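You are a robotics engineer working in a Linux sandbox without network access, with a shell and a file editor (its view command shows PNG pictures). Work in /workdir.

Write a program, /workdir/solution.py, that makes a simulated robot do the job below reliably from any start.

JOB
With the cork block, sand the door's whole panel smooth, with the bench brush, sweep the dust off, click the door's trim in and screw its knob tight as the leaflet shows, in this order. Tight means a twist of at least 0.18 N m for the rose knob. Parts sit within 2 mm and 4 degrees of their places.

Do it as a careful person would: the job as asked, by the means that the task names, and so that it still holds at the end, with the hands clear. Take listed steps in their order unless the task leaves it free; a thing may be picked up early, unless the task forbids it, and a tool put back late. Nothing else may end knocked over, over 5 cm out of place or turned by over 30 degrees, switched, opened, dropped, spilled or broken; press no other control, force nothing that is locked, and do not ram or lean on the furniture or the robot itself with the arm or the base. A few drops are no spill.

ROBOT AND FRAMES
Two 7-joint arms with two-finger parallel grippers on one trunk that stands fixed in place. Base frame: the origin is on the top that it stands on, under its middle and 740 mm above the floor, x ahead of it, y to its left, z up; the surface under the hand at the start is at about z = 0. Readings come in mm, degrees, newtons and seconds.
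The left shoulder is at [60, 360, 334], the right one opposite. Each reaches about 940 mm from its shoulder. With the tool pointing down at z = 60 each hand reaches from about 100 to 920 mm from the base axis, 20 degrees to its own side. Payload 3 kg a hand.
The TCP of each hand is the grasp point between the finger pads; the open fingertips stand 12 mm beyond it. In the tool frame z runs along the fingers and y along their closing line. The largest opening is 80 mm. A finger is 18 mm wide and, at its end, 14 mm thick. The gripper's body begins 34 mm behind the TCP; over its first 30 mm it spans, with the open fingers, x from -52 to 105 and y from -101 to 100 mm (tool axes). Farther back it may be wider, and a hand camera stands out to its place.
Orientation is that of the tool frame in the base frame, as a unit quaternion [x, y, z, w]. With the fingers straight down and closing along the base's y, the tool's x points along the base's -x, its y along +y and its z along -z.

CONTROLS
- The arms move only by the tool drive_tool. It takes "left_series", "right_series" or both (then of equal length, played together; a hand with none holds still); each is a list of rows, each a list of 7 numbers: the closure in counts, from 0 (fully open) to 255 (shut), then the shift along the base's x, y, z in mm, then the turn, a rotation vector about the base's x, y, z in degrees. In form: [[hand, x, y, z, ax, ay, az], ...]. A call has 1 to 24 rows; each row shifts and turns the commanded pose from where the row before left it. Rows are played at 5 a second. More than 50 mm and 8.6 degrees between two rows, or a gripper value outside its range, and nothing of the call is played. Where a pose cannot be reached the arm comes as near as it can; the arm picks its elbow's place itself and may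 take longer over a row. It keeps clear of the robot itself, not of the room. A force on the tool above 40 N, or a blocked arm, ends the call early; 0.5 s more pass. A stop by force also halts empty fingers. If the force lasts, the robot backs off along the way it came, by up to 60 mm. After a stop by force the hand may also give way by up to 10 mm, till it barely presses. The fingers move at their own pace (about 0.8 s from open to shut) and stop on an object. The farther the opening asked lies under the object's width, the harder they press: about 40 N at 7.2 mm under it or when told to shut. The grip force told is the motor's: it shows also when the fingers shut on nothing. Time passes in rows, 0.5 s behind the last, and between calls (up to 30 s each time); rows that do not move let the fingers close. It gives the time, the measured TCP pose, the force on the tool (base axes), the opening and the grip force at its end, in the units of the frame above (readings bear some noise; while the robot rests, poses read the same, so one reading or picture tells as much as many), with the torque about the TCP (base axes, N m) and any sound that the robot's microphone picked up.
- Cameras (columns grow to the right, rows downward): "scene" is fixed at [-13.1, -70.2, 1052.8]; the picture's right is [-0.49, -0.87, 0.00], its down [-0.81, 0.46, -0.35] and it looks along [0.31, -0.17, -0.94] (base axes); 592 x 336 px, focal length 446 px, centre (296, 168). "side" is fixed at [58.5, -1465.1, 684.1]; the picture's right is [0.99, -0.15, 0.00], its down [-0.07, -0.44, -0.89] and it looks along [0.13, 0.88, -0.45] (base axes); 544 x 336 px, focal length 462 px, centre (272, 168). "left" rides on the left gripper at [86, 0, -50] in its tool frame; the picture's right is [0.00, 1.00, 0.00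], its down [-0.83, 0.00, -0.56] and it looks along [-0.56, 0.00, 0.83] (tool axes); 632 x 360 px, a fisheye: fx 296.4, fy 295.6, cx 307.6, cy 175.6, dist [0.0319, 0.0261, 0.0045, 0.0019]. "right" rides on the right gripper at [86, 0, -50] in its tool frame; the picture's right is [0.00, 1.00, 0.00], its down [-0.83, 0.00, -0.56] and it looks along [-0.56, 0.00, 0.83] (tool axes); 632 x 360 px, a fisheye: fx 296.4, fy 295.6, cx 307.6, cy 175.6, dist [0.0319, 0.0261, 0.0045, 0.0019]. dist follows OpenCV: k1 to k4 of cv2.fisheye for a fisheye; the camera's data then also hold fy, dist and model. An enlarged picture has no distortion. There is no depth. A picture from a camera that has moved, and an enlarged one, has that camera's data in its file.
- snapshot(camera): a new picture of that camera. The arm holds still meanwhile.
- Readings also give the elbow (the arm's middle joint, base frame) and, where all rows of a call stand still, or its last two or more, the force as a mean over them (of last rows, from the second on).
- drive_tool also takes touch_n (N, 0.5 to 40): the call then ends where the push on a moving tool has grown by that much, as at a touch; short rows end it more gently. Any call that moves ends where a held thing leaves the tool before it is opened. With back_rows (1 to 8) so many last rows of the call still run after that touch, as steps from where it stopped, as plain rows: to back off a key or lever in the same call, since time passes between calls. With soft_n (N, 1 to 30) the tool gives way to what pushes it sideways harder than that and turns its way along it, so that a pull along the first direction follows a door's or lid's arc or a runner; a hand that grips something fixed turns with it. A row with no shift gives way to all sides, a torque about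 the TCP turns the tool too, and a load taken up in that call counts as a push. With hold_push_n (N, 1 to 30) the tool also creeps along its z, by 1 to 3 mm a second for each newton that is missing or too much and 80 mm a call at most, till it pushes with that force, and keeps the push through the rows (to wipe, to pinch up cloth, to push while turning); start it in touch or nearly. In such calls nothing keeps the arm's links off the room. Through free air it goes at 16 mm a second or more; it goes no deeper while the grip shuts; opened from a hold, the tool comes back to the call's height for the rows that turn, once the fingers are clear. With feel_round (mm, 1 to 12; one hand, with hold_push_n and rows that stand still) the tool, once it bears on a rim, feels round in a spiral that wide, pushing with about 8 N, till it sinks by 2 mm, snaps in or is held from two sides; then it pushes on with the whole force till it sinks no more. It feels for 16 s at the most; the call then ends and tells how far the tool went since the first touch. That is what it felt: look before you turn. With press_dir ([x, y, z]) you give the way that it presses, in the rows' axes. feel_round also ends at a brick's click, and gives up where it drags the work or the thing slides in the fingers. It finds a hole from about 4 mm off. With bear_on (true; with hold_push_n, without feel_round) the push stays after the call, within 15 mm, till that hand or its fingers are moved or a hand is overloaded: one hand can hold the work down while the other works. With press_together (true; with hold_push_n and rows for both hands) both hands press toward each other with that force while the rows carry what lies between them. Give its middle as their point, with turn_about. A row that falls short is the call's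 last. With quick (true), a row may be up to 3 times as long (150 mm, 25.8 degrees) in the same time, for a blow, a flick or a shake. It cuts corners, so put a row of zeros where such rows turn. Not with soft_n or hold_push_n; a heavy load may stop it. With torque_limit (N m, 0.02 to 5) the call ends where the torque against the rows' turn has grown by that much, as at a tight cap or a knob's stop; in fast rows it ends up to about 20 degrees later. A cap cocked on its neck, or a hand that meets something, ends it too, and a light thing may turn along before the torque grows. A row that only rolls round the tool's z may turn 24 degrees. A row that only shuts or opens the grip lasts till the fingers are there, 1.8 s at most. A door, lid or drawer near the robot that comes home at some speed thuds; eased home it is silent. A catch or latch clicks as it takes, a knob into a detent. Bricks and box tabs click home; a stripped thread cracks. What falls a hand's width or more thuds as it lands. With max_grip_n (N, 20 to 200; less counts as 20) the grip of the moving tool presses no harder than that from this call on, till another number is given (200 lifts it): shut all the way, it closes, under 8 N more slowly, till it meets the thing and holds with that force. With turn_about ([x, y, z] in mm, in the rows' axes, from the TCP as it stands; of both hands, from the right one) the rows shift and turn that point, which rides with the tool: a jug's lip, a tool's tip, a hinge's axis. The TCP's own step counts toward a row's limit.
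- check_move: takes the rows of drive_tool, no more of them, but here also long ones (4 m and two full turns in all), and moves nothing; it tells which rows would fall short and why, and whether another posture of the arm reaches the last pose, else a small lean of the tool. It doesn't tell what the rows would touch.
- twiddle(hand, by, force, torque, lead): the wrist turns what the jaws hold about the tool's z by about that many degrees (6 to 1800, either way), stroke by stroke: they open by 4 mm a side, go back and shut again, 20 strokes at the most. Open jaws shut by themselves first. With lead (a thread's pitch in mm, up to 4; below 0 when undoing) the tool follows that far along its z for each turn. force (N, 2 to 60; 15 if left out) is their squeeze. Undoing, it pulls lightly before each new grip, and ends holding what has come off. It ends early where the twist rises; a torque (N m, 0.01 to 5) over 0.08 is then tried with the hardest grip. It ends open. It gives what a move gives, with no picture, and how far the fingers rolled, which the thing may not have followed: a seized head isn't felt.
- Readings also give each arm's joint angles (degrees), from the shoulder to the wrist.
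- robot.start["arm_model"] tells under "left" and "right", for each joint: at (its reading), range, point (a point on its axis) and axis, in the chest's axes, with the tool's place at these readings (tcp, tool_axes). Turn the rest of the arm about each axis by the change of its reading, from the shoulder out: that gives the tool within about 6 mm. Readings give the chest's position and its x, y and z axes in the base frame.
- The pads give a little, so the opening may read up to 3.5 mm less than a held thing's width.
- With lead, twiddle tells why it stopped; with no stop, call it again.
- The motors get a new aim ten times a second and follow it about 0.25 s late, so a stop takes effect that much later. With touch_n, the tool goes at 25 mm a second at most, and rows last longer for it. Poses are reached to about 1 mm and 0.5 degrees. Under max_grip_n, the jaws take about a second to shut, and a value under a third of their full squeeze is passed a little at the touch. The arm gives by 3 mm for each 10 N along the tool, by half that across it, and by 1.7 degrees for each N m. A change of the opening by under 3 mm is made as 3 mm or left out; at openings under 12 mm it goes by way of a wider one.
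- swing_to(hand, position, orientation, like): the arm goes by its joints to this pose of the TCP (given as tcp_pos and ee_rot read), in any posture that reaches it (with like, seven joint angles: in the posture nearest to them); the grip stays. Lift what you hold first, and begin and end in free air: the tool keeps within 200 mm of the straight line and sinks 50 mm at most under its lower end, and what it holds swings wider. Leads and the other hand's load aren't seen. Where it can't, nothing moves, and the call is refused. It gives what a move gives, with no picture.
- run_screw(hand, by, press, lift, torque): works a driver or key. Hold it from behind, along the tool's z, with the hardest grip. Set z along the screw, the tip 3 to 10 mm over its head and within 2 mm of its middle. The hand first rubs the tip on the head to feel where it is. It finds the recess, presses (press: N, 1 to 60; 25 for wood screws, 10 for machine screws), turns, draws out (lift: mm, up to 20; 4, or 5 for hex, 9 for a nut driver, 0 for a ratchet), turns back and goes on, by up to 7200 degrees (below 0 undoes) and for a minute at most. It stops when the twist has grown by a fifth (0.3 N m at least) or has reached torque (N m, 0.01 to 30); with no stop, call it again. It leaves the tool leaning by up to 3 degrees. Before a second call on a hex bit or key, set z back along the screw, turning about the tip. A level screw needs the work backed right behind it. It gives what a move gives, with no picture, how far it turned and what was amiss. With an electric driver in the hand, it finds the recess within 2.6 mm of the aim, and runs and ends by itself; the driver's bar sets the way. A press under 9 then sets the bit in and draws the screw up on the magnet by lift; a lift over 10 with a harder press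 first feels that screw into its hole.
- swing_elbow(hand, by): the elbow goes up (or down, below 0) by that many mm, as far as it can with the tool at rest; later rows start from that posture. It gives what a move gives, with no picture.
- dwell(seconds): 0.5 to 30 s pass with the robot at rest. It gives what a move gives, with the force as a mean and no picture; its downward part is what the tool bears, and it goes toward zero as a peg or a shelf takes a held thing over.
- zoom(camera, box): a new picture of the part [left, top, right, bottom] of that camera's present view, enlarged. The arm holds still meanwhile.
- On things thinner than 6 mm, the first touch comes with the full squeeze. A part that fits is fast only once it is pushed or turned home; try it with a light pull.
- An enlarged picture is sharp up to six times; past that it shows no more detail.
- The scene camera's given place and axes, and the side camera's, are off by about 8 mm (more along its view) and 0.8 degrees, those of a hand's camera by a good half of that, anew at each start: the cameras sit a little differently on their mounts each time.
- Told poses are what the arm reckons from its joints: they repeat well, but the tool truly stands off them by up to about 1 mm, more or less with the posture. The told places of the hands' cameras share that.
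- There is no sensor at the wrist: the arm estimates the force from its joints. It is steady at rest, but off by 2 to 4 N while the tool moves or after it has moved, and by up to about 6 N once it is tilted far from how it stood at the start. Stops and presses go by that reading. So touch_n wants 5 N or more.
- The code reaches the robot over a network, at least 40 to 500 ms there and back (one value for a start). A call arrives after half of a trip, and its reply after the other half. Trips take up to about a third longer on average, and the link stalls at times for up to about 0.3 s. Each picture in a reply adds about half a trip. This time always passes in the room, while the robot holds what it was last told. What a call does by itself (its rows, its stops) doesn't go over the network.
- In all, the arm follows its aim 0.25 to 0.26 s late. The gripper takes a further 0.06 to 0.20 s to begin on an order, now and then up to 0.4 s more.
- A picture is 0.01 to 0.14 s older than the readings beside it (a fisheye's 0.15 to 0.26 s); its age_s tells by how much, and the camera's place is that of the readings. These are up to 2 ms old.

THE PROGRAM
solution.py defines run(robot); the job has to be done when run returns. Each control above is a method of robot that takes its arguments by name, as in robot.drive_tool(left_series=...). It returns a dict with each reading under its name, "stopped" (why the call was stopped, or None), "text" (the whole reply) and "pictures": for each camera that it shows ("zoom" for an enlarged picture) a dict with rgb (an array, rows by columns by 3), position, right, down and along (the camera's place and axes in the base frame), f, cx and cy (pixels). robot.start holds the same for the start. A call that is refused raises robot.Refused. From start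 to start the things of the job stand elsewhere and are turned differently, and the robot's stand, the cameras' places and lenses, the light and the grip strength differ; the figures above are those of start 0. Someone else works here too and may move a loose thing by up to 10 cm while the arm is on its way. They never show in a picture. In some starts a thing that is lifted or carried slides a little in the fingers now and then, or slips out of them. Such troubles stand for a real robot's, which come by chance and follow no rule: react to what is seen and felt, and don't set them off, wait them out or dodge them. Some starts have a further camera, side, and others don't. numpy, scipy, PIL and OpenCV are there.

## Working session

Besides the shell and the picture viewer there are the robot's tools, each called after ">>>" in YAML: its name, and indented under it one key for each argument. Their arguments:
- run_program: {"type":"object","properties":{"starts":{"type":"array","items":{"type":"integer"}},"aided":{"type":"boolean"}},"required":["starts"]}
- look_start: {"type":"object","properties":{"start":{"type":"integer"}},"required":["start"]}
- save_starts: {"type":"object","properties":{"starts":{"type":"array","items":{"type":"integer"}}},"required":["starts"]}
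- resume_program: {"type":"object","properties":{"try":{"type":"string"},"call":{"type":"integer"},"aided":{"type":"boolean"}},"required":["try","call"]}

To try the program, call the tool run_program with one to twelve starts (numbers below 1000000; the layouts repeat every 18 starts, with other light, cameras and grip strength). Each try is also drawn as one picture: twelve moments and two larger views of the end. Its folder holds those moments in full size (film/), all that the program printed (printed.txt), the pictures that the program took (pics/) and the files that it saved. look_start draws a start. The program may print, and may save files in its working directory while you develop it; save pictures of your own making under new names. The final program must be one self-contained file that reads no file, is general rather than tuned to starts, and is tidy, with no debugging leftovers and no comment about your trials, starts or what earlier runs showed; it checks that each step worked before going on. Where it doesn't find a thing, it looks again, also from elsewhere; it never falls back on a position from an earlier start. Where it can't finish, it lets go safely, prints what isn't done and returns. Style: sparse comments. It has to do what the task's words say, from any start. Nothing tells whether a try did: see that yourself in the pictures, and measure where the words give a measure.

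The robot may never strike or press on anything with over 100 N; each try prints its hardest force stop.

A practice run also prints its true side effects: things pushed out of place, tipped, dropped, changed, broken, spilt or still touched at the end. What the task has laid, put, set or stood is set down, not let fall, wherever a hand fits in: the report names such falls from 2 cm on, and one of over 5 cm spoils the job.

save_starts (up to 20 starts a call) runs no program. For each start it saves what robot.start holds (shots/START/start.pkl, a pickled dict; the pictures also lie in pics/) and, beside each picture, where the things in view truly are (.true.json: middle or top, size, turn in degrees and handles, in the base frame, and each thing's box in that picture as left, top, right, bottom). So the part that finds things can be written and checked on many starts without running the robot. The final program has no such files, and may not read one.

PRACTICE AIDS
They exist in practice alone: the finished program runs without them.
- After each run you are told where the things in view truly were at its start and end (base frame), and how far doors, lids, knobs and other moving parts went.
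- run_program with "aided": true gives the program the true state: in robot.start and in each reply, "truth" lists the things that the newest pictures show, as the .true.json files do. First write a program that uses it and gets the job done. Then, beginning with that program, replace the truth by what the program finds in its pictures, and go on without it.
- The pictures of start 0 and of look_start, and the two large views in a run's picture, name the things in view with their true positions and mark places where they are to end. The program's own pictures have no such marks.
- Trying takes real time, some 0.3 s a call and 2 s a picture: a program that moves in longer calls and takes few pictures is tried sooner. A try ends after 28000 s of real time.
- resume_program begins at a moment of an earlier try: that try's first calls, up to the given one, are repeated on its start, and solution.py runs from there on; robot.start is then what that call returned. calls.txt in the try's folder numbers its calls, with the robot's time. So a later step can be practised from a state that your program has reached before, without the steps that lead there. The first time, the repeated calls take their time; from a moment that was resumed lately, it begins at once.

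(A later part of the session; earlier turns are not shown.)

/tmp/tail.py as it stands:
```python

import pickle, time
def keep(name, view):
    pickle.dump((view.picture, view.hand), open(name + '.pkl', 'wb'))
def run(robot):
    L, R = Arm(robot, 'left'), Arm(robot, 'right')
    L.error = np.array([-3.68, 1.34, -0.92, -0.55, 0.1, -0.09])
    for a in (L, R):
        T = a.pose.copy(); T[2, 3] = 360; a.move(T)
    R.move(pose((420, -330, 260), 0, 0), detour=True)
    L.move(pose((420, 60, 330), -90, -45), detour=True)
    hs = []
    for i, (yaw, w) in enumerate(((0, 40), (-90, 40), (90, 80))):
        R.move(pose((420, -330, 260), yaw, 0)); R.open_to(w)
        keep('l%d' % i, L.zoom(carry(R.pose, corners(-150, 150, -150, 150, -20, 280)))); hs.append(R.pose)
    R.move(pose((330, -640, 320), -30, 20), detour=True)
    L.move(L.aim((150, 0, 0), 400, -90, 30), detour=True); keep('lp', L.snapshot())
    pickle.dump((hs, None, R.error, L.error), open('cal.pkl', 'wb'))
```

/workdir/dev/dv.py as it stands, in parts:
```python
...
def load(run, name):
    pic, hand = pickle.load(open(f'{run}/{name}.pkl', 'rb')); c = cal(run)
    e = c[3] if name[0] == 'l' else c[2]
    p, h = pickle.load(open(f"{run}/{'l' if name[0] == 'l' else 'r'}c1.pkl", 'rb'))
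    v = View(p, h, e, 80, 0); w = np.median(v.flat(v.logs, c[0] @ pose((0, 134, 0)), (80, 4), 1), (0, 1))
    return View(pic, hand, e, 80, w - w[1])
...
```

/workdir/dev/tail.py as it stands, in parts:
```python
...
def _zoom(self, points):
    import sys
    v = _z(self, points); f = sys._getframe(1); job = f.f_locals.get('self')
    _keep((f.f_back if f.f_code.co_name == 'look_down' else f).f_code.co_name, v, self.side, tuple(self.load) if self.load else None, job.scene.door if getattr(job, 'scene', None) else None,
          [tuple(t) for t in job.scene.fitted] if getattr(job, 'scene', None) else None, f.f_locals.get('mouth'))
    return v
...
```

```bash
cd /workdir && cat src/d_things.py
```

```text
def box_lines(size, eye):
    """The outline of a box as seen from a point in its own frame."""
    limits = np.array([block(size).min(0), block(size).max(0)])
    facing = np.array([eye < limits[0], eye > limits[1]])
    rows = []
    for k, a, b in product(range(3), (0, 1), (0, 1)):
        i, j = (k + 1) % 3, (k + 2) % 3
        if facing[a, i] != facing[b, j]:
            for s in np.linspace(limits[0, k] + 1.5, limits[1, k] - 1.5, min(int(size[k] / 1.5), 40)):
                point, outward = np.zeros(3), np.zeros(3)
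                point[[k, i, j]] = s, limits[a, i], limits[b, j]
                outward[[i, j]] = 2 * a - 1, 2 * b - 1
                rows.append((point, np.eye(3)[k], outward))
    return tuple(np.array(rows).transpose(1, 0, 2))


def disc(radius):
    return cv2.getStructuringElement(cv2.MORPH_ELLIPSE, (2 * int(radius) + 1,) * 2)


def blobs(mask, least):
    """Masks of the connected patches of at least so many pixels."""
    clean = cv2.morphologyEx(mask.astype(np.uint8), cv2.MORPH_OPEN, np.ones((3, 3)))
    clean = cv2.morphologyEx(clean, cv2.MORPH_CLOSE, np.ones((3, 3)))
    count, labels, stats, _ = cv2.connectedComponentsWithStats(clean)
    return [labels == i for i in range(1, count) if stats[i, cv2.CC_STAT_AREA] >= least]


def pixels(mask):
    return np.argwhere(mask)[:, ::-1].astype(float)


def pixel_size(view, z):
    return (view.eye[2] - z) / view.picture['f']


def footprint(view, mask, z):
    """Pose, length and width of the smallest rectangle round a patch."""
    middle, sides, yaw = cv2.minAreaRect(view.ground(pixels(mask), z)[:, :2].astype(np.float32))
    return pose((*middle, z), wrap(yaw + 90 * (sides[1] > sides[0]), 180)), max(sides), min(sides)


def fit_trim(view, mask, floor):
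    """The trim that best explains a gold patch lying at this height, if any does."""
    rough, length, width = footprint(view, mask, floor + 6)
    image = -view.gold * cv2.dilate(mask.astype(np.uint8), np.ones((7, 7)))
    best = (0.8, None)
    for kind in TRIM:
        size = SIZE[kind]
        if -5 < length - size[0] < 28 and -5 < width - size[1] < 28:
            T, _ = fit_pose(view, product([image], (8, 6, 2 + 4 * pixel_size(view, floor))), partial(box_lines, size),
                            raised(rough, -6), (20, 20, 1e-3, 40, 1e-3, 1e-3))
            covered = view.cover(carry(T, block(size))) & ~view.hidden
            overlap = (covered & mask).sum() / (covered | mask).sum()
            if overlap > best[0]:
                best = (overlap, Thing(kind, pose(T[:3, 3], wrap(angles(T)[0], 90 if kind == 'rose' else 180))))
    return best[1]


def likeness(view, kind, floor):
    """How much each pixel looks like a kind of thing: by its colour, or by the cork's grain."""
    scale = 1 / pixel_size(view, floor)
    yellow = cv2.GaussianBlur(view.yellow, (0, 0), 1.5 * scale)
    brown = view.warm > 0.35
    if kind == 'cork block':
        grey = view.rgb.astype(np.float32).mean(2)
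        grey /= np.median(grey[brown])
        grain = abs(cv2.GaussianBlur(grey, (0, 0), 0.7 * scale) - cv2.GaussianBlur(grey, (0, 0), 1.8 * scale))
        grain = cv2.medianBlur(np.clip(grain * 5000, 0, 255).astype(np.uint8), 2 * int(5 * scale) + 1)
        background = np.percentile(grain, 50 if floor < DOOR_HEIGHT / 2 else 25)
        like = np.clip((grain - background) / 30, 0, 1) * np.exp(-((yellow - 0.05) / 0.1) ** 4) * brown
    elif kind == 'brush':
        like = np.exp(-((yellow - 0.13) / 0.055) ** 2) * brown
    elif kind == 'knob':
        pink = cv2.medianBlur(np.uint8((view.yellow < -0.17) & (view.warm > 0.1)), 2 * int(scale) + 1)
        return np.float32(cv2.morphologyEx(pink, cv2.MORPH_CLOSE, disc(6 * scale)))
    else:
        like = view.gold > 0.38
    return (like * ~view.hidden).astype(np.float32)


def locate(view, image, shape, T, half):
    """Score and pose of the shape, made of rectangles, that best covers a likeness on the xy plane of a frame."""
    extent = abs(np.reshape(shape, (-1, 2, 2))).max((0, 2)) + 12
    for reach, step, yaws in ((half, 3, range(0, 360, 6)), (extent.max() + 20, 1, range(-5, 6))):
        x, y = np.meshgrid(*[np.arange(-(e // step), e // step + 1) * step for e in extent])
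        top = np.float32(np.any([(x0 < x) & (x < x1) & (y0 < y) & (y < y1) for x0, x1, y0, y1 in shape], 0))
        template = np.where(top, 1 / top.sum(), -1 / (1 - top).sum())
        score, T = match(view, image, template, T, reach, step, yaws, cv2.TM_CCORR)
    return score, T


def find_tool(view, kind, floor, centre, half):
    top = floor + SIZE[kind][2] - 3
    score, T = locate(view, likeness(view, kind, floor), [box_of(kind)[:4]], pose((*centre[:2], top)), half)
    return Thing(kind, pose((*T[:2, 3], floor), wrap(angles(T)[0], 180))) if score > 0.56 else None


def find_knob(view, foot):
    """The knob standing upright, by the middle of its pink head."""
    for mask in blobs(likeness(view, 'knob', foot), 300 / pixel_size(view, foot) ** 2):
        middle, _ = cv2.minEnclosingCircle(np.float32(view.ground(pixels(mask), foot + HEAD_HEIGHT)[:, :2]))
        if 26 < footprint(view, mask, foot + HEAD_HEIGHT)[2] < 44:
            return Thing('knob', pose((*middle, foot)))
    return None


def ripple(view, T, length):
    """How much the brightness varies along x, in five bands 2 mm apart round a frame's x axis."""
    flat = cv2.GaussianBlur(view.flat(view.light, T, (length / 2 - 4, 6), 0.5), (0, 0), 1.5)
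    return np.median(abs(np.diff(flat)), 1)[4:-4:4]


def soles(view, kind, floor):
    """The pixels that show a tool's working side: green paper or dark bristles."""
    if kind == 'cork block':
        mask = (view.yellow > 0.5) & (view.logs[..., 0] < view.light)
    else:
        mask = (view.warm < 0.28) & (view.light < np.percentile(view.light, 98) - 0.9)
    mask = np.uint8(mask & ~view.hidden)
    return np.float32(cv2.morphologyEx(mask, cv2.MORPH_CLOSE, disc(5 / pixel_size(view, floor))))


def fit_knob(view, pink, head):
    """Pose and tilt of the knob whose head is near a frame, by the convex outline of its pink part."""
    around = np.radians(np.arange(0, 360, 7.5))
    ring, p = np.c_[np.cos(around), np.sin(around)], head[:3, 3]
    model = np.concatenate([np.c_[r * ring, np.full(len(ring), z - HEAD_HEIGHT)] for z, r in KNOB_PROFILE])
    points = view.ground(pixels(pink > 0.5), p[2])
    extents = (points[norm(points - p, axis=1) < 33, :2] @ ring.T).max(0)
    fits = []
    for tilt, yaw in [(0, angles(head)[0]), *product((LEANING, LYING, ON_EDGE), range(0, 360, 4))]:
        drawn = view.ground(view.project(carry(pose(p, yaw, tilt), model)), p[2])[:, :2]
        gaps = extents - (drawn @ ring.T).max(0)
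        shift, error = np.linalg.lstsq(np.c_[ring, np.ones(len(ring))], gaps, rcond=None)[:2]
        fits.append((error[0] + 3 * (tilt > 0), tilt, yaw, *shift[:2]))
    _, tilt, yaw, x, y = min(fits)
    T = pose(p + (x, y, 0), yaw)
    stud_up = np.median(view.yellow[view.cover(carry(T, corners(-2, 2, -2, 2, 8, HEAD_HEIGHT)))]) > -0.13
    return T, tilt or ON_TOP * stud_up


def find_astray(view, kind, frame, half):
    """Pose and tilt of a thing that may lie any way up; tipped over, its top points along x (long things: y)."""
    distance = norm(view.ground(pixels(view.blue >= 0), frame[2, 3]) - frame[:3, 3], axis=1).reshape(view.blue.shape)
    like, sole = likeness(view, kind, frame[2, 3]), soles(view, kind, frame[2, 3]) if kind in TOOLS else 0
    image = np.float32(np.where(view.hidden, 0.4, np.maximum(like, 0.8 * sole)) * np.clip(1.1 - distance / 600, 0, 1))
    frame = raised(frame, 42 if kind in TOOLS else 14)
    fits = [locate(view, image, shape, frame, half) for shape in OUTLINES.get(kind, [[box_of(kind)[:4]]])]
    best = np.argmax([score for score, _ in fits])
    score, T = fits[best]
    if score < 0.42:
        return None
    if kind == 'knob':
        return fit_knob(view, like, pose(T[:3, 3], angles(frame)[0]))
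    T = pose(T[:3, 3], angles(frame)[0] + wrap(angles(inv(frame) @ T)[0], 90 if (kind, best) == ('rose', 0) else 180))
    if kind in TOOLS:
        bands = view.flat(sole, T, (40, OUTLINES[kind][best][0][3]), 1).mean(1)
        upright, backwards = bands.mean() < 0.55 * SOLE[kind], bands[-15:].mean() > bands[:15].mean() + 0.2
    else:
        bands = ripple(view, T, SIZE[kind][0])
        upright = best == 0 and (bands[1:4].min() if 'strip' in kind else bands.mean()) > 0.008
        # Trim that lies on its side has a ragged outline where its relief is.
        halves = np.array_split(view.flat(like, T, (SIZE[kind][0] / 2 - 5, 12), 0.25), 2)
        behind, ahead = (detrend(half.sum(0)).var() for half in halves)
        backwards = ('strip' in kind or (kind, best) == ('plate', 1)) and behind > ahead + 0.9
    return (T, 0) if upright else (T @ pose(yaw=180 * backwards), LYING)


def find_feet(view, door):
    """Points where the leaflets, or the wall behind them, meet the bench."""
    frame, step = pose((*view.eye[:2], door[2, 3] - DOOR_HEIGHT)), 4
    paper = (view.warm < 0.2) & (abs(view.yellow) < 0.12) & ~view.cover(carry(door, corners(*DOOR, 0, 0)), 5)
    plain = cv2.GaussianBlur(view.yellow, (0, 0), 2) < np.median(view.yellow) + 0.04
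    bench = (view.warm > 0.25) & plain & ~view.hidden
    paper, bench = (view.flat(mask.astype(np.float32), frame, (400, 400), step) for mask in (paper, bench))
    middle = len(paper) // 2
    feet = []
    for row in range(len(paper)):
        for column in middle + np.flatnonzero(paper[row, middle:] > 0.5):
            if paper[row, column:column + 15].sum() > 7:
                if bench[row, column - 5:column].sum() > 2:
                    feet.append((column - middle, row - middle, 0))
                break
    feet = np.reshape(feet, (-1, 3))
    straight = (abs(feet[:, None] - feet[None]) <= (1, 3, 0)).all(2).sum(1) >= 4
    return carry(frame, feet[straight] * step)


def find_clutter(view, floor):
    """Points on whatever else differs from the bench; a long patch counts as a post at its near end."""
    around = cv2.medianBlur(np.clip(view.warm * 100, 0, 255).astype(np.uint8), 101) / 100
    bench = np.maximum(around, np.median(view.warm))
    gold = view.gold > 0.38
    points = [view.ground(pixels(mask)[::7], floor + 14) for mask in blobs(gold & ~view.hidden, 100)]
    for mask in blobs((view.warm > bench + 0.3) & ~gold & ~view.hidden, 300):
        shadow = view.ground(pixels(mask), floor) - view.eye
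        outward = pose(yaw=np.degrees(np.arctan2(*shadow.mean(0)[1::-1])))
        (near, left, _), (far, right, _) = np.percentile(shadow @ outward[:3, :3], (0, 100), axis=0)
        radius = min(right - left, far - near, 30) / 2
        height = (view.eye[2] - floor) * max(1 - (near + radius) / max(far - radius, 1), 0) + 10
        across = np.linspace(-radius, radius, 5)
        post = grid(near + radius + across, (left + right) / 2 * near / far + across, np.arange(0, height, 10))
        points.append(carry(outward, post) + (*view.eye[:2], floor))
    return np.concatenate(points + [np.zeros((0, 3))])


def judge_panel(view, door):
    """The share of the panel's marks that are still brown ridges, and their contrast, which dust veils."""
    logs = view.flat(cv2.GaussianBlur(view.logs, (0, 0), 1 / pixel_size(view, door[2, 3])), door, PANEL, 1)
    red, green, blue = np.moveaxis(cv2.morphologyEx(logs, cv2.MORPH_BLACKHAT, disc(12)), -1, 0)
    marks = green > 0.08
    return (marks & (red < 1.1 * green)).sum() / max(marks.sum(), 1), np.percentile(blue, 95)
```

```bash
cd /workdir && sed -n 108,200p runs/062_start81/calls.txt | cut -c1-120 | paste - - - ; ls runs/062_start81/pics/*zoom.png | tr '\n' ' '; cat /tmp/z.py
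```

```text
108 210.7 s drive_tool	109 211.6 s drive_tool	110 211.7 s zoom
111 217.8 s drive_tool	112 219.6 s swing_to	113 222.1 s drive_tool
114 222.9 s drive_tool	115 223.0 s zoom	116 226.0 s drive_tool
117 231.4 s drive_tool	118 232.6 s drive_tool	119 236.9 s drive_tool
120 241.5 s drive_tool	121 243.3 s drive_tool	122 248.9 s drive_tool
123 250.2 s drive_tool	124 251.8 s drive_tool	125 252.0 s zoom
126 255.0 s drive_tool	127 255.9 s drive_tool	128 256.0 s zoom
129 257.4 s drive_tool	130 258.4 s drive_tool	131 260.9 s drive_tool
132 261.7 s drive_tool	133 261.8 s zoom	134 264.9 s drive_tool
135 270.4 s drive_tool	136 271.4 s drive_tool	137 275.6 s drive_tool
138 280.2 s drive_tool	139 282.1 s drive_tool	140 288.3 s drive_tool
141 289.5 s drive_tool	142 291.1 s drive_tool	143 291.2 s zoom
144 294.0 s drive_tool	145 294.8 s drive_tool	146 294.9 s zoom
147 301.7 s drive_tool	148 303.2 s swing_to	149 304.0 s drive_tool
150 304.2 s zoom	151 308.5 s drive_tool	152 309.3 s drive_tool
153 309.5 s zoom	154 313.1 s drive_tool	155 314.0 s drive_tool
156 314.1 s zoom	157 320.4 s drive_tool	158 322.5 s swing_to
159 325.3 s drive_tool	160 326.1 s drive_tool	161 326.3 s zoom
162 332.3 s drive_tool	163 334.1 s swing_to	164 336.3 s drive_tool
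165 337.1 s drive_tool	166 337.3 s zoom	167 338.6 s drive_tool
168 339.6 s drive_tool	169 342.1 s drive_tool	170 342.9 s drive_tool
171 343.1 s zoom	172 346.2 s drive_tool	173 351.7 s drive_tool
174 352.7 s drive_tool	175 356.8 s drive_tool	176 361.4 s drive_tool
177 363.2 s drive_tool	178 368.7 s drive_tool	179 369.7 s drive_tool
180 371.3 s drive_tool	181 371.5 s zoom	182 373.9 s drive_tool
183 374.7 s drive_tool	184 374.8 s zoom	185 380.9 s drive_tool
186 381.7 s drive_tool	187 383.0 s swing_to	188 383.8 s drive_tool
189 383.9 s zoom	190 388.4 s drive_tool	191 389.2 s drive_tool
192 389.5 s zoom	193 393.2 s drive_tool	194 394.1 s drive_tool
195 394.2 s zoom	196 400.6 s drive_tool	197 403.3 s swing_to
198 406.9 s drive_tool	199 407.7 s drive_tool	200 407.8 s zoom
runs/062_start81/pics/011_zoom.png runs/062_start81/pics/013_zoom.png runs/062_start81/pics/016_zoom.png runs/062_start81/pics/018_zoom.png runs/062_start81/pics/021_zoom.png runs/062_start81/pics/023_zoom.png runs/062_start81/pics/033_zoom.png runs/062_start81/pics/036_zoom.png runs/062_start81/pics/038_zoom.png runs/062_start81/pics/041_zoom.png runs/062_start81/pics/051_zoom.png runs/062_start81/pics/055_zoom.png runs/062_start81/pics/100_zoom.png runs/062_start81/pics/103_zoom.png runs/062_start81/pics/107_zoom.png runs/062_start81/pics/120_zoom.png runs/062_start81/pics/125_zoom.png runs/062_start81/pics/128_zoom.png runs/062_start81/pics/132_zoom.png runs/062_start81/pics/138_zoom.png runs/062_start81/pics/144_zoom.png runs/062_start81/pics/156_zoom.png runs/062_start81/pics/159_zoom.png runs/062_start81/pics/164_zoom.png runs/062_start81/pics/176_zoom.png runs/062_start81/pics/179_zoom.png runs/062_start81/pics/184_zoom.png runs/062_start81/pics/187_zoom.png runs/062_start81/pics/190_zoom.png runs/062_start81/pics/196_zoom.png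 runs/062_start81/pics/201_zoom.png runs/062_start81/pics/207_zoom.png runs/062_start81/pics/218_zoom.png runs/062_start81/pics/221_zoom.png runs/062_start81/pics/227_zoom.png runs/062_start81/pics/230_zoom.png runs/062_start81/pics/233_zoom.png runs/062_start81/pics/239_zoom.png runs/062_start81/pics/244_zoom.png runs/062_start81/pics/250_zoom.png runs/062_start81/pics/253_zoom.png runs/062_start81/pics/257_zoom.png runs/062_start81/pics/260_zoom.png runs/062_start81/pics/263_zoom.png runs/062_start81/pics/269_zoom.png runs/062_start81/pics/274_zoom.png runs/062_start81/pics/280_zoom.png runs/062_start81/pics/283_zoom.png runs/062_start81/pics/287_zoom.png runs/062_start81/pics/290_zoom.png runs/062_start81/pics/293_zoom.png runs/062_start81/pics/299_zoom.png runs/062_start81/pics/304_zoom.png exec(open('/workdir/dev/dv.py').read())
fs=sorted(sum([glob.glob(g) for g in sys.argv[3:]],[]))
mont([bgr(kept(f)[0]) for f in fs],'dev/m1.png',int(sys.argv[1]),float(sys.argv[2])); print([f[-22:-4] for f in fs])
```

```bash
cd /workdir && cat src/c_arm.py; cat src/a_base.py
```

```text
class Arm:
    def __init__(self, robot, side, sounds):
        self.robot, self.side, self.sounds = robot, side, sounds
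        self.shoulder = np.add(robot.start['arm_model'][side]['point'][1], robot.start['chest position'])
        self.outward = np.sign(self.shoulder[1])
        self.rest = pose((self.shoulder[0] + 280, self.shoulder[1] + 260 * self.outward, HIGH), 30 * self.outward, 20)
        self.error, self.white = np.zeros(6), np.zeros(3)
        self.closure, self.load = 0, None
        self.read(robot.start)

    def read(self, reply):
        self.pose = pose(reply[self.side + '_tcp_pos'])
        self.pose[:3, :3] = Rot.from_quat(reply[self.side + '_ee_rot']).as_matrix() @ FLIP
        self.width, self.joints = reply[self.side + '_grip_width'], reply[self.side + '_joint angles']
        self.sounds.append(str(reply.get('heard', '')))
        return reply

    def bearing(self, p):
        return np.degrees(np.arctan2(p[1] - self.shoulder[1], p[0] - self.shoulder[0]))

    def stretch(self, T):
        """Distance from shoulder to wrist with the elbow up, and the hand's twist off the arm's plane."""
        x, y, z = (carry(T, (0, 0, 207)) - self.shoulder) @ T[:3, :3]
        return np.hypot(np.hypot(x, y) - 88, z), np.degrees(np.arctan2(y, x))

    def wrist(self, T):
        """The hand's frame turned into the arm's plane."""
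        return T @ pose(yaw=self.stretch(T)[1])

    def strain(self, T):
        distance, twist = self.stretch(T)
        reach = max(FOLDED - distance, 0) / 2 + max(JAMMED - distance, 0) * 3 + max(distance - STRETCHED, 0) * 2
        return reach + max(abs(twist) - 100, 0) + abs(twist) / 40

    def unfolded(self, T):
        """The pose, pushed away from the shoulder as far as the elbow needs."""
        outward = pose(carry(pose(yaw=self.bearing(T[:3, 3])), (2, 0, 0)))
        while self.stretch(T)[0] < FOLDED:
            T = outward @ T
        return T

    def path(self, start, target, step=40, detour=False):
        """Poses on the straight way to a target; with detour, bowed round the space too near the shoulder."""
        ends = np.array([[*T[:3, 3], *angles(T)] for T in (start, target)])
        for end in ends:
            end[3] = self.bearing(end) + wrap(end[3] - self.bearing(end))
        change = ends[1] - ends[0]
        count = int(max(norm(change[:3]) / step, norm(change[3:]) / 7.5)) + 1
        poses = [nudge(v) for v in np.linspace(*ends, count + 1)[1:-1]]
        return [self.unfolded(T) if detour else T for T in poses] + [target]

    def play(self, rows, **options):
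        """Play rows; tells whether one of the options ended them, and fails on any other stop."""
        series = [[self.closure, *map(float, row)] for row in rows]
        for i in range(0, len(series), 24):
            reply = self.robot.drive_tool(**{self.side + '_series': series[i:i + 24]}, **options)
            stopped = self.read(reply)['stopped']
            if self.load and self.width < self.load.width - 5:
                kind, self.load = self.load.kind, None
                raise Failed(f'the {kind} slipped out of the fingers')
            if stopped and not options:
                raise Failed(stopped)
            if stopped:
                return True
        return False

    def follow(self, poses, **options):
        rows = []
        for a, b in zip([self.pose] + poses, poses):
            row = np.r_[b[:3, 3] - a[:3, 3], Rot.from_matrix(b[:3, :3] @ a[:3, :3].T).as_rotvec(degrees=True)]
            parts = int(max(norm(row[:3]) / 49, norm(row[3:]) / 8.5)) + 1
            rows += [row / parts] * parts
        return self.play(rows + [np.zeros(6)], **options)

    def move(self, target, step=40, detour=False, **options):
        return self.follow(self.path(self.pose, target, step, detour), **options)

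    def creep(self, poses):
        if self.follow(poses, touch_n=14):
            raise Failed('the hand met something')

    def swing(self, T, swivel):
        """High in free air: go to a pose with the elbow up (0) or swung inward (1)."""
        turn = -self.outward * self.bearing(T[:3, 3])
        like = np.array([turn, -10, 0, 140, 0, 70, turn + self.outward * angles(T)[0]]) + swivel * ELBOW_INWARD
        self.read(self.robot.swing_to(hand=self.side, position=T[:3, 3].tolist(), like=like.tolist(),
                                      orientation=Rot.from_matrix(T[:3, :3] @ FLIP).as_quat().tolist()))

    def face(self, p):
        """From rest, turn about the shoulder towards a point; on a straight way the elbow would roll over."""
        by = self.bearing(p) - self.bearing(self.rest[:3, 3])
        self.swing(pose(self.shoulder, by) @ pose(-self.shoulder) @ self.rest, 0)

    def straighten(self, T):
        """Swing back to the usual posture if the way here has rolled the elbow or the wrist over."""
        if abs(self.joints[2]) > 30 or abs(self.joints[4]) > 120 or apart(self.pose, T) > 20:
            with suppress(self.robot.Refused):
                self.swing(T, 0)

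    def roll(self, by, **options):
        count = int(abs(by) / 24) + 1
        return self.play([(0, 0, 0, 0, 0, by / count)] * count, **options)

    def settle(self, target, points, tolerance):
        """Hop down onto a pose until these points of the hand stand there; the joints stick in small side steps."""
        for hop in range(8):
            self.creep([raised(target, 7), raised(target, 7), raised(target, 3), target])
            miss = norm((carry(self.pose, points) - carry(target, points))[:, :2], axis=1).max()
            if miss < tolerance + 0.04 * hop:
                return
        if miss > 2:
            raise Failed('the arm does not reach its place')

    def press(self, force, count, **options):
        return self.play(np.zeros((count, 6)), hold_push_n=force, press_dir=[0, 0, -1], **options)

    def sink(self, target, depth, enough):
        """Lower the held thing into an opening, feeling round for it if need be; tells whether it went in."""
        self.move(raised(target, -depth), 0.7, touch_n=9)
        if target[2, 3] - self.pose[2, 3] < enough + 1:
            self.press(9, 3, feel_round=3)
        return target[2, 3] - self.pose[2, 3] >= enough + apart(self.pose, target) / 3

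    def tighten(self, torque):
        reply = self.read(self.robot.twiddle(hand=self.side, by=60, force=15, torque=torque, lead=1))
        return 'torque asked for' in (reply['stopped'] or '')

    def open_to(self, width, **options):
        self.load = None
        self.closure = int(np.clip(255 * (1 - width / 80), 0, 255))
        self.play([np.zeros(6)], **options)

    def aim(self, point, distance, yaw, pitch):
        """The hand's pose from which its camera looks at a point."""
        T = pose(yaw=yaw, pitch=pitch)
        T[:3, 3] = point - carry(T @ MOUNT, (0, 0, distance))
        return self.unfolded(T)

    def snapshot(self):
        reply = self.robot.snapshot(camera=self.side)
        return View(reply['pictures'][self.side], self.pose, self.error, self.width, self.white)

    def zoom(self, points):
        """An enlarged picture that takes in these points."""
        lens = self.robot.start['pictures'][self.side]
        view = View(lens, self.pose, self.error, self.width, self.white)
        view.frame = self.pose @ MOUNT @ nudge(self.error)
        uv = view.project(points)
        size = np.array(lens['rgb'].shape[1::-1])
        half = np.clip(np.ptp(uv, axis=0).max() / 2, 50, size.min() / 2)
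        middle = np.clip((uv.min(0) + uv.max(0)) / 2, half, size - half)
        reply = self.robot.zoom(camera=self.side, box=[int(v) for v in (*(middle - half), *(middle + half))])
        return View(reply['pictures']['zoom'], self.pose, self.error, self.width, self.white)
"""Sand and sweep the door's panel, click its trim in and screw its knob on.

Poses are 4x4 matrices in the base frame (mm, degrees). A hand's frame has its origin at the TCP,
z up out of the wrist, y along the closing line and x pointing away from the hand's camera.
"""
from collections import namedtuple
from contextlib import suppress
from functools import partial
from itertools import product

import cv2
import numpy as np
from numpy.linalg import inv, norm
from scipy.ndimage import gaussian_filter1d, map_coordinates
from scipy.optimize import least_squares
from scipy.signal import detrend
from scipy.spatial.transform import Rotation as Rot

# Length, width and height of each kind of thing; its frame lies in the middle of its underside.
SIZE = {'rose': (30, 30, 12), 'long strip': (184, 14, 12), 'short strip': (108, 14, 12), 'plate': (66, 28, 10),
        'cork block': (96, 54, 40), 'brush': (104, 36, 50), 'knob': (31, 31, 50), 'holder': (56, 56, 26)}
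TRIM = ('rose', 'long strip', 'short strip', 'plate')
TOOLS = ('cork block', 'brush')
RELIEF = {'rose': 8, 'long strip': 4, 'short strip': 4, 'plate': 1}
# Outlines from above, made of rectangles, of the things that look different once they are tipped over.
OUTLINES = {'rose': [[(-15, 15, -15, 15)], [(-9, 3, -15, 15), (2, 6, -11, 11), (5, 9, -7, 7)]],
            'plate': [[(-33, 33, -14, 14)], [(-33, 33, -5.5, 5.5)]],
            'cork block': [[(-48, 48, -27, 27)], [(-48, 48, -20, 20)]],
            'brush': [[(-52, 52, -18, 18)], [(-52, 52, -25, 25)]]}
# The share of a tool's side that its paper or bristles take up.
SOLE = {'cork block': 0.38, 'brush': 0.6}
# The knob's radius at several heights, and the tilts at which it can rest: on its stud, its side, its edge and its top.
KNOB_PROFILE = ((17, 8.6), (30, 15), (40.5, 15.3), (45.5, 14), (50, 8.8))
LEANING, LYING, ON_EDGE, ON_TOP = 68, 90, 137, 180
HEAD_RADIUS, HEAD_HEIGHT, STUD_LENGTH, TWIST = 15.5, 39, 18, 0.3
# The door's frame lies on the middle of its panel; the knob's end is towards -y.
DOOR, PANEL, HOLE = (-105, 105, -196, 144), (52.5, 90), (0, -163)
JIG = [(-120, 120, -224, 172, -30, -18), (-90, 90, -221, 169, -18, -6), (*DOOR, -18, 0)]
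DOOR_HEIGHT, POCKET_DEPTH, PLAY = 30, 5, 1.25
POCKETS = ([('rose', x, y, 0) for y in (-112, 112) for x in (-74, 74)]
           + [('long strip', x, 0, -90) for x in (-74, 74)]
           + [('short strip', 0, y, 0) for y in (-112, 112)] + [('plate', *HOLE, 0)])
FLIP = np.diag([-1.0, 1.0, -1.0])
MOUNT = np.array([[0, 0.8275, 0.5614, -86], [1, 0, 0, 0], [0, 0.5614, -0.8275, 50], [0, 0, 0, 1]])
FINGERTIP = 12
BODY_BOXES = [(-20, 20, -103, 103, 34, 125), (20, 54, -18, 18, 46, 88), (-108, -20, -15, 15, 50, 100),
              (-50, 50, -90, 90, 115, 160), (-50, 50, -50, 50, 160, 290)]
FOREARM_BOXES = [(-145, -35, -50, 122, 165, 265)]
# Distances from shoulder to wrist at which the arm meets itself, runs out of elbow and runs out of reach.
JAMMED, FOLDED, STRETCHED = 192, 232, 680
ELBOW_INWARD = np.array([108, 80, -85, 20, 90, 0, -55])
HIGH, CLOSE_UP, MEETING = 360, 110, (470, 0, 260)
# Where the bench is looked at, from the door: on its right, on its left, over it, and then elsewhere.
SPOTS = [(65, -310), (65, 320), (65, 0), (-10, 250), (130, 360), (-10, -360), (130, -260)]

Thing = namedtuple('Thing', 'kind pose')


class Failed(Exception):
    """A step could not be done."""


def pose(p=(0, 0, 0), yaw=0.0, pitch=0.0, roll=0.0):
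    T = np.eye(4)
    T[:3, :3] = Rot.from_euler('ZYX', [yaw, pitch, roll], degrees=True).as_matrix()
    T[:3, 3] = p
    return T


def nudge(v):
    return pose(v[:3], *v[3:6])


def angles(T):
    return Rot.from_matrix(T[:3, :3]).as_euler('ZYX', degrees=True)


def carry(T, points):
    return np.asarray(points, float) @ T[:3, :3].T + T[:3, 3]


def raised(T, dz):
    return pose((0, 0, dz)) @ T


def wrap(angle, period=360):
    return (angle + period / 2) % period - period / 2


def apart(A, B):
    return norm(A[:2, 3] - B[:2, 3])


def corners(x0, x1, y0, y1, z0, z1):
    return np.array(list(product((x0, x1), (y0, y1), (z0, z1))), float)


def seat(pocket):
    """Frame of a pocket's mouth in the door's frame."""
    return pose((pocket[1], pocket[2], 0), pocket[3])


def box_of(kind):
    length, width, height = SIZE[kind]
    return -length / 2, length / 2, -width / 2, width / 2, 0, height + RELIEF.get(kind, 0)


def block(size):
    return corners(-size[0] / 2, size[0] / 2, -size[1] / 2, size[1] / 2, 0, size[2])


def grid(*axes):
    return np.stack(np.meshgrid(*axes), -1).reshape(-1, len(axes)).astype(float)


def finger_boxes(width):
    return [(-x, x, *sorted((side * (width / 2 + near), side * (width / 2 + far))), low, high) for side in (-1, 1)
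            for x, near, far, low, high in ((9, 0, 14, -FINGERTIP, 8), (11, 2, 20, 8, 16), (11, 7, 26, 16, 35))]
```

```bash
cd /workdir && grep -n zoom runs/062_start81/calls.txt | head -30 | awk '{print $1,$2}' | tr '\n' ';'; P=runs/062_start81/pics; python /tmp/z.py 5 0.4 $P/10[37]_zoom.png $P/1[2-8]?_zoom.png $P/19?_zoom.png $P/20?_zoom.png
```

```text
9:9 14.3;11:11 16.3;13:13 19.4;15:15 21.2;17:17 25.9;19:19 27.7;27:27 43.0;29:29 44.8;31:31 48.0;33:33 50.2;41:41 67.5;44:44 73.1;78:78 148.6;81:81 154.5;84:84 161.0;95:95 181.1;99:99 188.8;102:102 194.0;105:105 198.6;110:110 211.7;115:115 223.0;125:125 252.0;128:128 256.0;133:133 261.8;143:143 291.2;146:146 294.9;150:150 304.2;153:153 309.5;156:156 314.1;161:161 326.3;Traceback (most recent call last):
  File "/tmp/z.py", line 3, in <module>
    mont([bgr(kept(f)[0]) for f in fs],'dev/m1.png',int(sys.argv[1]),float(sys.argv[2])); print([f[-22:-4] for f in fs])
              ~~~~^^^
  File "<string>", line 23, in kept
_pickle.UnpicklingError: A load persistent id instruction was encountered, but no persistent_load function was specified.
```

View /workdir/dev/m1.png

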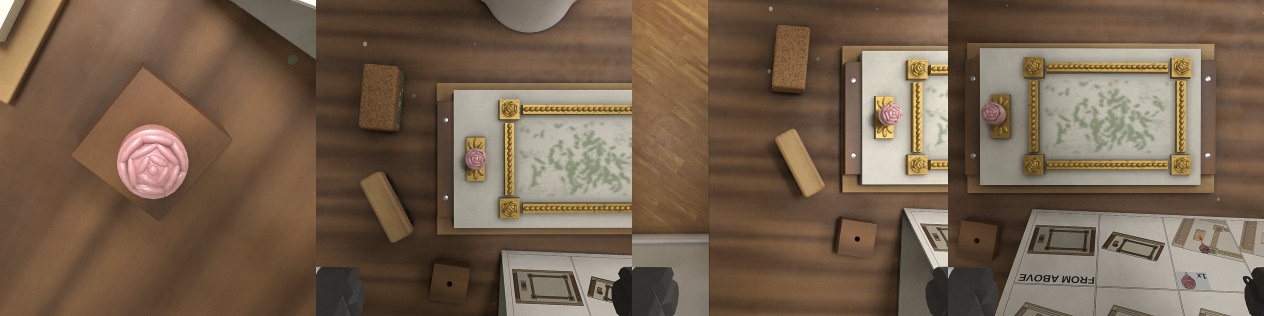

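```bash
cd /workdir && cat > /tmp/zz.py <<'E'
import sys,glob,cv2,numpy as np
cols,size=int(sys.argv[1]),int(sys.argv[2])
fs=sorted(sum([glob.glob(g) for g in sys.argv[3:]],[]))
ims=[]
for f in fs:
    im=cv2.imread(f); s=size/max(im.shape[:2]); im=cv2.resize(im,None,fx=s,fy=s,interpolation=cv2.INTER_AREA)
    c=np.zeros((size,size,3),np.uint8); c[:im.shape[0],:im.shape[1]]=im
    cv2.putText(c,f.split('/')[-1][:-4],(3,14),0,0.5,(0,255,255),1); ims.append(c)
while len(ims)%cols: ims.append(np.zeros_like(ims[0]))
cv2.imwrite('/workdir/dev/m1.png',np.vstack([np.hstack(ims[i:i+cols]) for i in range(0,len(ims),cols)]))
E
P=runs/062_start81/pics; python /tmp/zz.py 6 250 $P/10[37]_zoom.png $P/1[2-8]?_zoom.png $P/19?_zoom.png $P/20?_zoom.png $P/21?_zoom.png $P/22?_zoom.png
```

```text
(no output)
```

View /workdir/dev/m1.png

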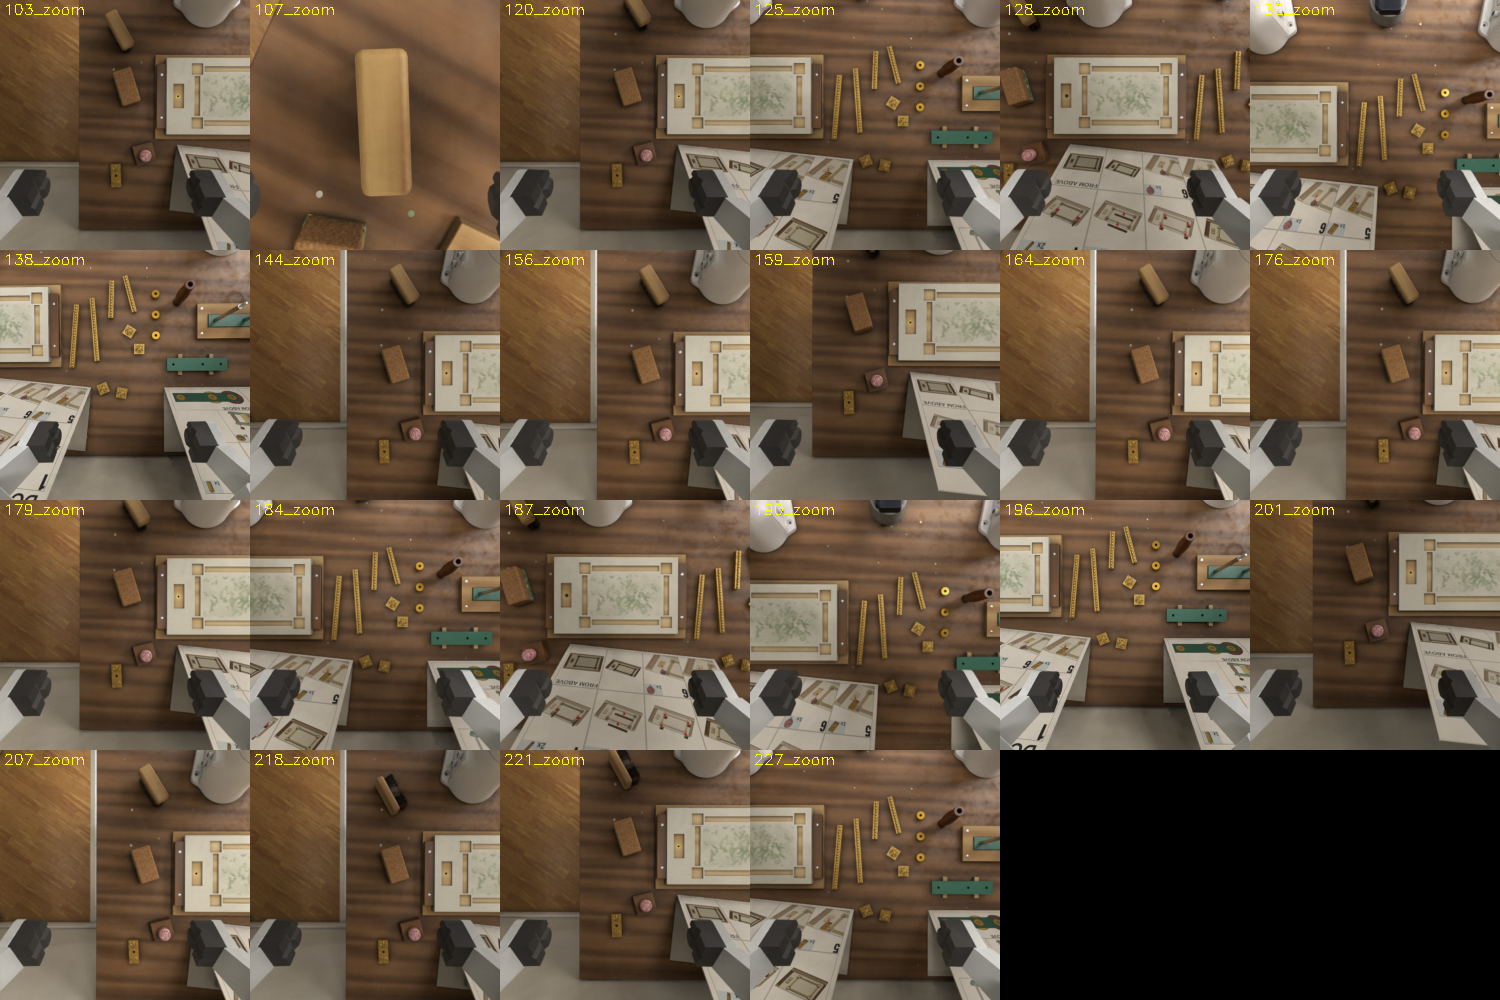

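```bash
cd /workdir && cat dev/tail.py; echo ------; cat dev/exp13.py; echo -----; cat dev/exp14.py; echo ----; cat /tmp/e3.py; cat dev/tl.sh; for n in 144 156 164 176 207 218; do python -c "
import json;d=json.load(open('runs/062_start81/pics/${n}_zoom.json'));print(d.keys() if $n==144 else '',d['position'])"; done
```

```text
# ---- development hooks (not part of the final program)
import pickle as _pk
np.set_printoptions(precision=2, suppress=True, linewidth=200)
_n = [0]
_logf = []
def log(*a):
    if not _logf: _logf.append(open('log.txt', 'w'))
    print(*a, file=_logf[0], flush=True)
def _keep(tag, view, *extra):
    _n[0] += 1
    _pk.dump((view.picture, view.hand, view._args, extra), open('%03d_%s.pkl' % (_n[0], tag), 'wb'))
_vi = View.__init__
def _vinit(self, picture, hand, error, width, white):
    _vi(self, picture, hand, error, width, white); self._args = (error, width, white)
View.__init__ = _vinit
_z = Arm.zoom
def _zoom(self, points):
    import sys
    v = _z(self, points); f = sys._getframe(1); job = f.f_locals.get('self')
    _keep((f.f_back if f.f_code.co_name == 'look_down' else f).f_code.co_name, v, self.side, tuple(self.load) if self.load else None, job.scene.door if getattr(job, 'scene', None) else None,
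          [tuple(t) for t in job.scene.fitted] if getattr(job, 'scene', None) else None, f.f_locals.get('mouth'))
    return v
Arm.zoom = _zoom
def _st(a):
    r = a.reply; s = a.side
    return '%s t%.0f p%s a%s F%s w%.1f q%s' % (s[0], r['clock'], a.pose[:3, 3].round(1), angles(a.pose).round(1), np.round(r[s + '_contact_force']).astype(int), a.width, np.round(r[s + '_joint angles']).astype(int))
_calls = [0]
_rd = Arm.read
def _read(self, reply):
    self.reply = reply
    o = _rd(self, reply)
    if reply.get('stopped') and 'as much as was asked' not in reply['stopped']: log('   STOP', reply['stopped'][:230], _st(self))
    ex = [l for l in reply.get('text', '').split('\n') if l and 'allow a turn' not in l and not l.startswith(('left_', 'right_', 'clock', 'chest', 'stops so', 'stopped', 'hardest press', 'heard'))]
    if ex and reply is not self.robot.start: log('   note', str(ex)[:260])
    return o
Arm.read = _read
def _wrap(cls, name, show):
    f = getattr(cls, name)
    def g(self, *a, **k):
        r = f(self, *a, **k); show(self, r, *a, **k); return r
    setattr(cls, name, g)
_wrap(Job, 'choose', lambda j, p, *a: log('plan', p.thing.kind, p.arm.side, 'cost %.0f' % p.cost, 'at', p.thing.pose[:3, 3].round(), '%.0f' % angles(p.thing.pose)[0], 'grip', p.grip.hand[:3, 3].round(), angles(p.grip.hand)[:2].round(), p.grip.opening, 'to', p.place[:2, 3].round(), '%.0f' % angles(p.place)[0]))
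_wrap(Job, 'take', lambda j, r, p: log('  took, close-up shift', (j.origin[:3, 3] - p.thing.pose[:3, 3]).round(1), _st(j.arm)))
_wrap(Job, 'pick_up', lambda j, r, a, T, g: log('  picked up', g.hand[:3, 3].round(), angles(g.hand)[:2].round(), 'dz %.1f' % (a.load.hand[2, 3] - g.hand[2, 3]), _st(a)))
_wrap(Job, 'seek', lambda j, r, k, *a: log('  seek', k, r[0][:3, 3].round(1), '%.0f' % angles(r[0])[0], 'tilt', r[1]))
_wrap(Job, 'lower', lambda j, r, *a: log('  lowered %.1f' % r, _st(j.arm)))
_wrap(Job, 'find_door', lambda j, r: log('door', j.scene.door[:3, 3], angles(j.scene.door), j.right.error, j.left.error))
_wrap(Arm, 'press', lambda a, r, f, n, **k: log('    press', f, k or '', _st(a), ''.join(a.sounds)))
_wrap(Arm, 'settle', lambda a, r, T, pts, tol: tol < 0.4 and log('    settle miss', (a.pose[:3, 3] - T[:3, 3]).round(2), (angles(a.pose) - angles(T)).round(2), 'z %.1f' % T[2, 3]))
_sg = Job.sight
def _sight(self, mouth):
    h = self.arm.load.hand; m = _sg(self, mouth); d = h @ inv(self.arm.load.hand); e = inv(mouth) @ m
    log('    sight part', d[:3, 3], angles(d), 'mouth', e[:3, 3], angles(e)); return m
Job.sight = _sight
_fl = Arm.follow
def _follow(self, poses, **o):
    r = _fl(self, poses, **o)
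    if not o and norm(self.pose[:3, 3] - poses[-1][:3, 3]) > 4: log('   SHORT', poses[-1][:3, 3].round(), angles(poses[-1]).round(), _st(self))
    return r
Arm.follow = _follow
_rd2 = Arm.read
def _read2(self, reply):
    if reply.get('heard') and reply is not self.robot.start: log('   heard', reply['heard'], 't%.0f' % reply['clock'])
    return _rd2(self, reply)
Arm.read = _read2
def resumed(robot, n):
    s = _pk.load(open('/workdir/shots/%d/start.pkl' % (n % 18), 'rb'))
    class R:
        start = {**s, **{k: v for k, v in robot.start.items() if k != 'pictures'}}
        def __getattr__(self, k): return getattr(robot, k)
    return R()
def tr(r, *names):
    return [(t['name'][:9], t['centre'], t['yaw'], t['tilt']) for t in r.get('truth', []) if any(n in t['name'] for n in names)]
_wrap(Arm, 'sink', lambda a, r, T, d, e: log('    sink', r, '%.1f' % (T[2, 3] - a.pose[2, 3]), _st(a)))
_wrap(Arm, 'tighten', lambda a, r, t: log('    tighten', r, _st(a)))
_wrap(Arm, 'swing', lambda a, r, T, s: log('    swing', _st(a)))
_wrap(Job, 'inspect_panel', lambda j, r: log('  panel', np.round(r, 3) * 100))
class Counting:
    def __init__(self, robot, n=0): self._r, self._n = robot, n
    def __getattr__(self, k):
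        f = getattr(self._r, k)
        if k in ('start', 'Refused'): return f
        def g(**kw):
            self._n += 1; return f(**kw)
        return g
_ji = Job.__init__
def _jinit(self, robot): _ji(self, Counting(robot))
Job.__init__ = _jinit
def state(job):
    return dict(arm=job.arm.side, arms={a.side: (a.error, a.white, a.closure) for a in (job.left, job.right)}, last_seen=job.last_seen, homes=job.homes, haze=job.dusty_contrast, astray=job.astray,
                scene=job.scene and {**job.scene.__dict__, 'fitted': [tuple(t) for t in job.scene.fitted], 'things': [tuple(t) for t in job.scene.things]})
def restore(robot, n, f, call=None):
    job = Job(resumed(robot, n)); s = _pk.load(open(f, 'rb')); job.robot._n = call or int(f[-7:-4])
    for a in (job.left, job.right): a.error, a.white, a.closure = s['arms'][a.side]
    job.arm = getattr(job, s['arm']); job.last_seen, job.homes, job.dusty_contrast = s['last_seen'], s['homes'], s['haze']; job.astray = s.get('astray')
    job.scene = Scene(s['scene']['door'], [job.left.shoulder, job.right.shoulder]); job.scene.__dict__.update(s['scene'])
    if 'leaflets' in s['scene']: job.scene.feet = {k: p[p[:, 2] < 1] for k, p in job.scene.__dict__.pop('leaflets').items()}
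    job.scene.fitted = [Thing(*t) for t in job.scene.fitted]; job.scene.things = [Thing(*t) for t in job.scene.things]
    return job
def _mark(job, what):
    n = job.robot._n; log('== call', n, 't%.0f' % job.arm.reply['clock'], what)
    _pk.dump(state(job), open('state_%03d.pkl' % n, 'wb'))
_rt = Job.retrieve
def _retrieve(self):
    _mark(self, 'retrieve ' + self.astray)
    try: _rt(self)
    except Exception as e: log('TROUBLE', repr(e)[:150], _st(self.arm)); raise
Job.retrieve = _retrieve
_at = Job.attempt
def _attempt(self, step, *a):
    def logged():
        if not self.arm.load: _mark(self, getattr(step, '__name__', None) or step.args)
        try: step()
        except Exception as e: log('TROUBLE', repr(e)[:150], _st(self.arm)); raise
    return _at(self, logged, *a)
Job.attempt = _attempt
_wrap(Job, 'lies_in', lambda j, r, m, k: log('  lies_in', r))
_wrap(Job, 'drag', lambda j, r, a, k, T, g: log('  dragged', T[:3, 3].round(), g[:3, 3].round(), _st(a)))
------

def run(robot):
    job = Job(resumed(robot, START))
    job.right.open_to(80); job.right.move(raised(job.right.pose, 100))
    print(job.attempt(job.find_door, 1), job.attempt(job.sand, TRIES))
START, TRIES = 59, 2
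-----

def run(robot):
    import glob
    job = restore(robot, 49, sorted(glob.glob('/workdir/runs/054_start49/state_*.pkl'))[1])
    sc = job.scene
    for kind, spot, k in (('plate', SPOTS[0], 0), ('brush', SPOTS[0], 0), ('rose', SPOTS[1], 0), ('rose', SPOTS[1], 2), ('short strip', SPOTS[1], 0), ('long strip', SPOTS[1], 1)):
        job.survey(spot); th = sc.candidates(kind)[k]; sc.things = [t for t in sc.things if t is not th]
        ends = sc.slides(kind, th.pose); end = ends[len(ends) * 2 // 3]
        arm = min((job.left, job.right), key=lambda a: norm(a.shoulder - th.pose[:3, 3]))
        job.drag(arm, kind, th.pose, end); p = angles(arm.pose).round()
        job.survey(spot); now = min(sc.candidates(kind), key=lambda t: apart(t.pose, end), default=None)
        print(kind, th.pose[:2, 3].round(), '->', end[:2, 3].round(), 'got', now and (now.pose[:2, 3].round(), round(angles(now.pose)[0] - angles(th.pose)[0])), p)
----
import sys,re
exec(open('/workdir/dev/dv.py').read())
def setup(run,n):
    st=pickle.load(open(f'{run}/state_{n:03d}.pkl','rb'))
    class R: start=pickle.load(open(f"shots/{int(run.split('start')[1])%18}/start.pkl",'rb'))
    job=Job(R()); sc=job.scene=Scene(st['scene']['door'],[job.left.shoulder,job.right.shoulder]); sc.__dict__.update(st['scene']); sc.fitted=[Thing(*t) for t in sc.fitted]; sc.things=[Thing(*t) for t in sc.things]
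    return job,sc
if __name__=='__main__':
  for run in sorted(glob.glob('runs/03[89]_*')+glob.glob('runs/040_*')):
    txt=open(run+'/log.txt').read(); out=[]
    ms=list(re.finditer(r'^plan (.*?) (left|right) cost (\d+) at \[(.*?)\] (\S+) grip \[(.*?)\] \[(.*?)\]',txt,re.M))
    for m in ms:
        n=re.search(r'== call (\d+)',txt[m.end():]); job,sc=setup(run,int(n.group(1)))
        arm=getattr(job,m.group(2)); T=pose(np.array(m.group(4).split(),float),float(m.group(5)))@pose(np.array(m.group(6).split(),float),*np.array(m.group(7).split(),float))
        b=sc.backdrop(); c=min(clearance(arm.wrist(raised(T,dz)),FOREARM_BOXES,b) for dz in (0,50))
        if c<12: out.append((m.group(1),m.group(2),m.group(3),T[:2,3].round().tolist(),m.group(7),round(c)))
    print(run,out)
#!/bin/bash
# only the unusual
for d in "$@"; do echo "#### $d"; W=${W:-170} /workdir/dev/lg.sh $d/log.txt | grep -v "torque grew\|fingers rolled\|twist at the wrist\|it sank and bears\|press 9" | grep -E "TROUBLE|STOP|note|seek|panel|tighten|sink False|retrieve|heard [^s]|feel_round" | sed -E 's/ F\[[^]]*\]//; s/ q\[.*//'; grep -E "sink" $d/log.txt | awk '{printf " %s%s", ($2=="True"?"":"F"), $3}'; echo; done
dict_keys(['position', 'right', 'down', 'along', 'f', 'cx', 'cy', 'age_s']) [323.5, -642.6, 481.7]
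 [324.0, -643.2, 480.7]
 [322.2, -642.4, 481.2]
 [321.8, -642.8, 480.7]
 [323.3, -641.1, 481.3]
 [323.0, -642.1, 480.5]
```

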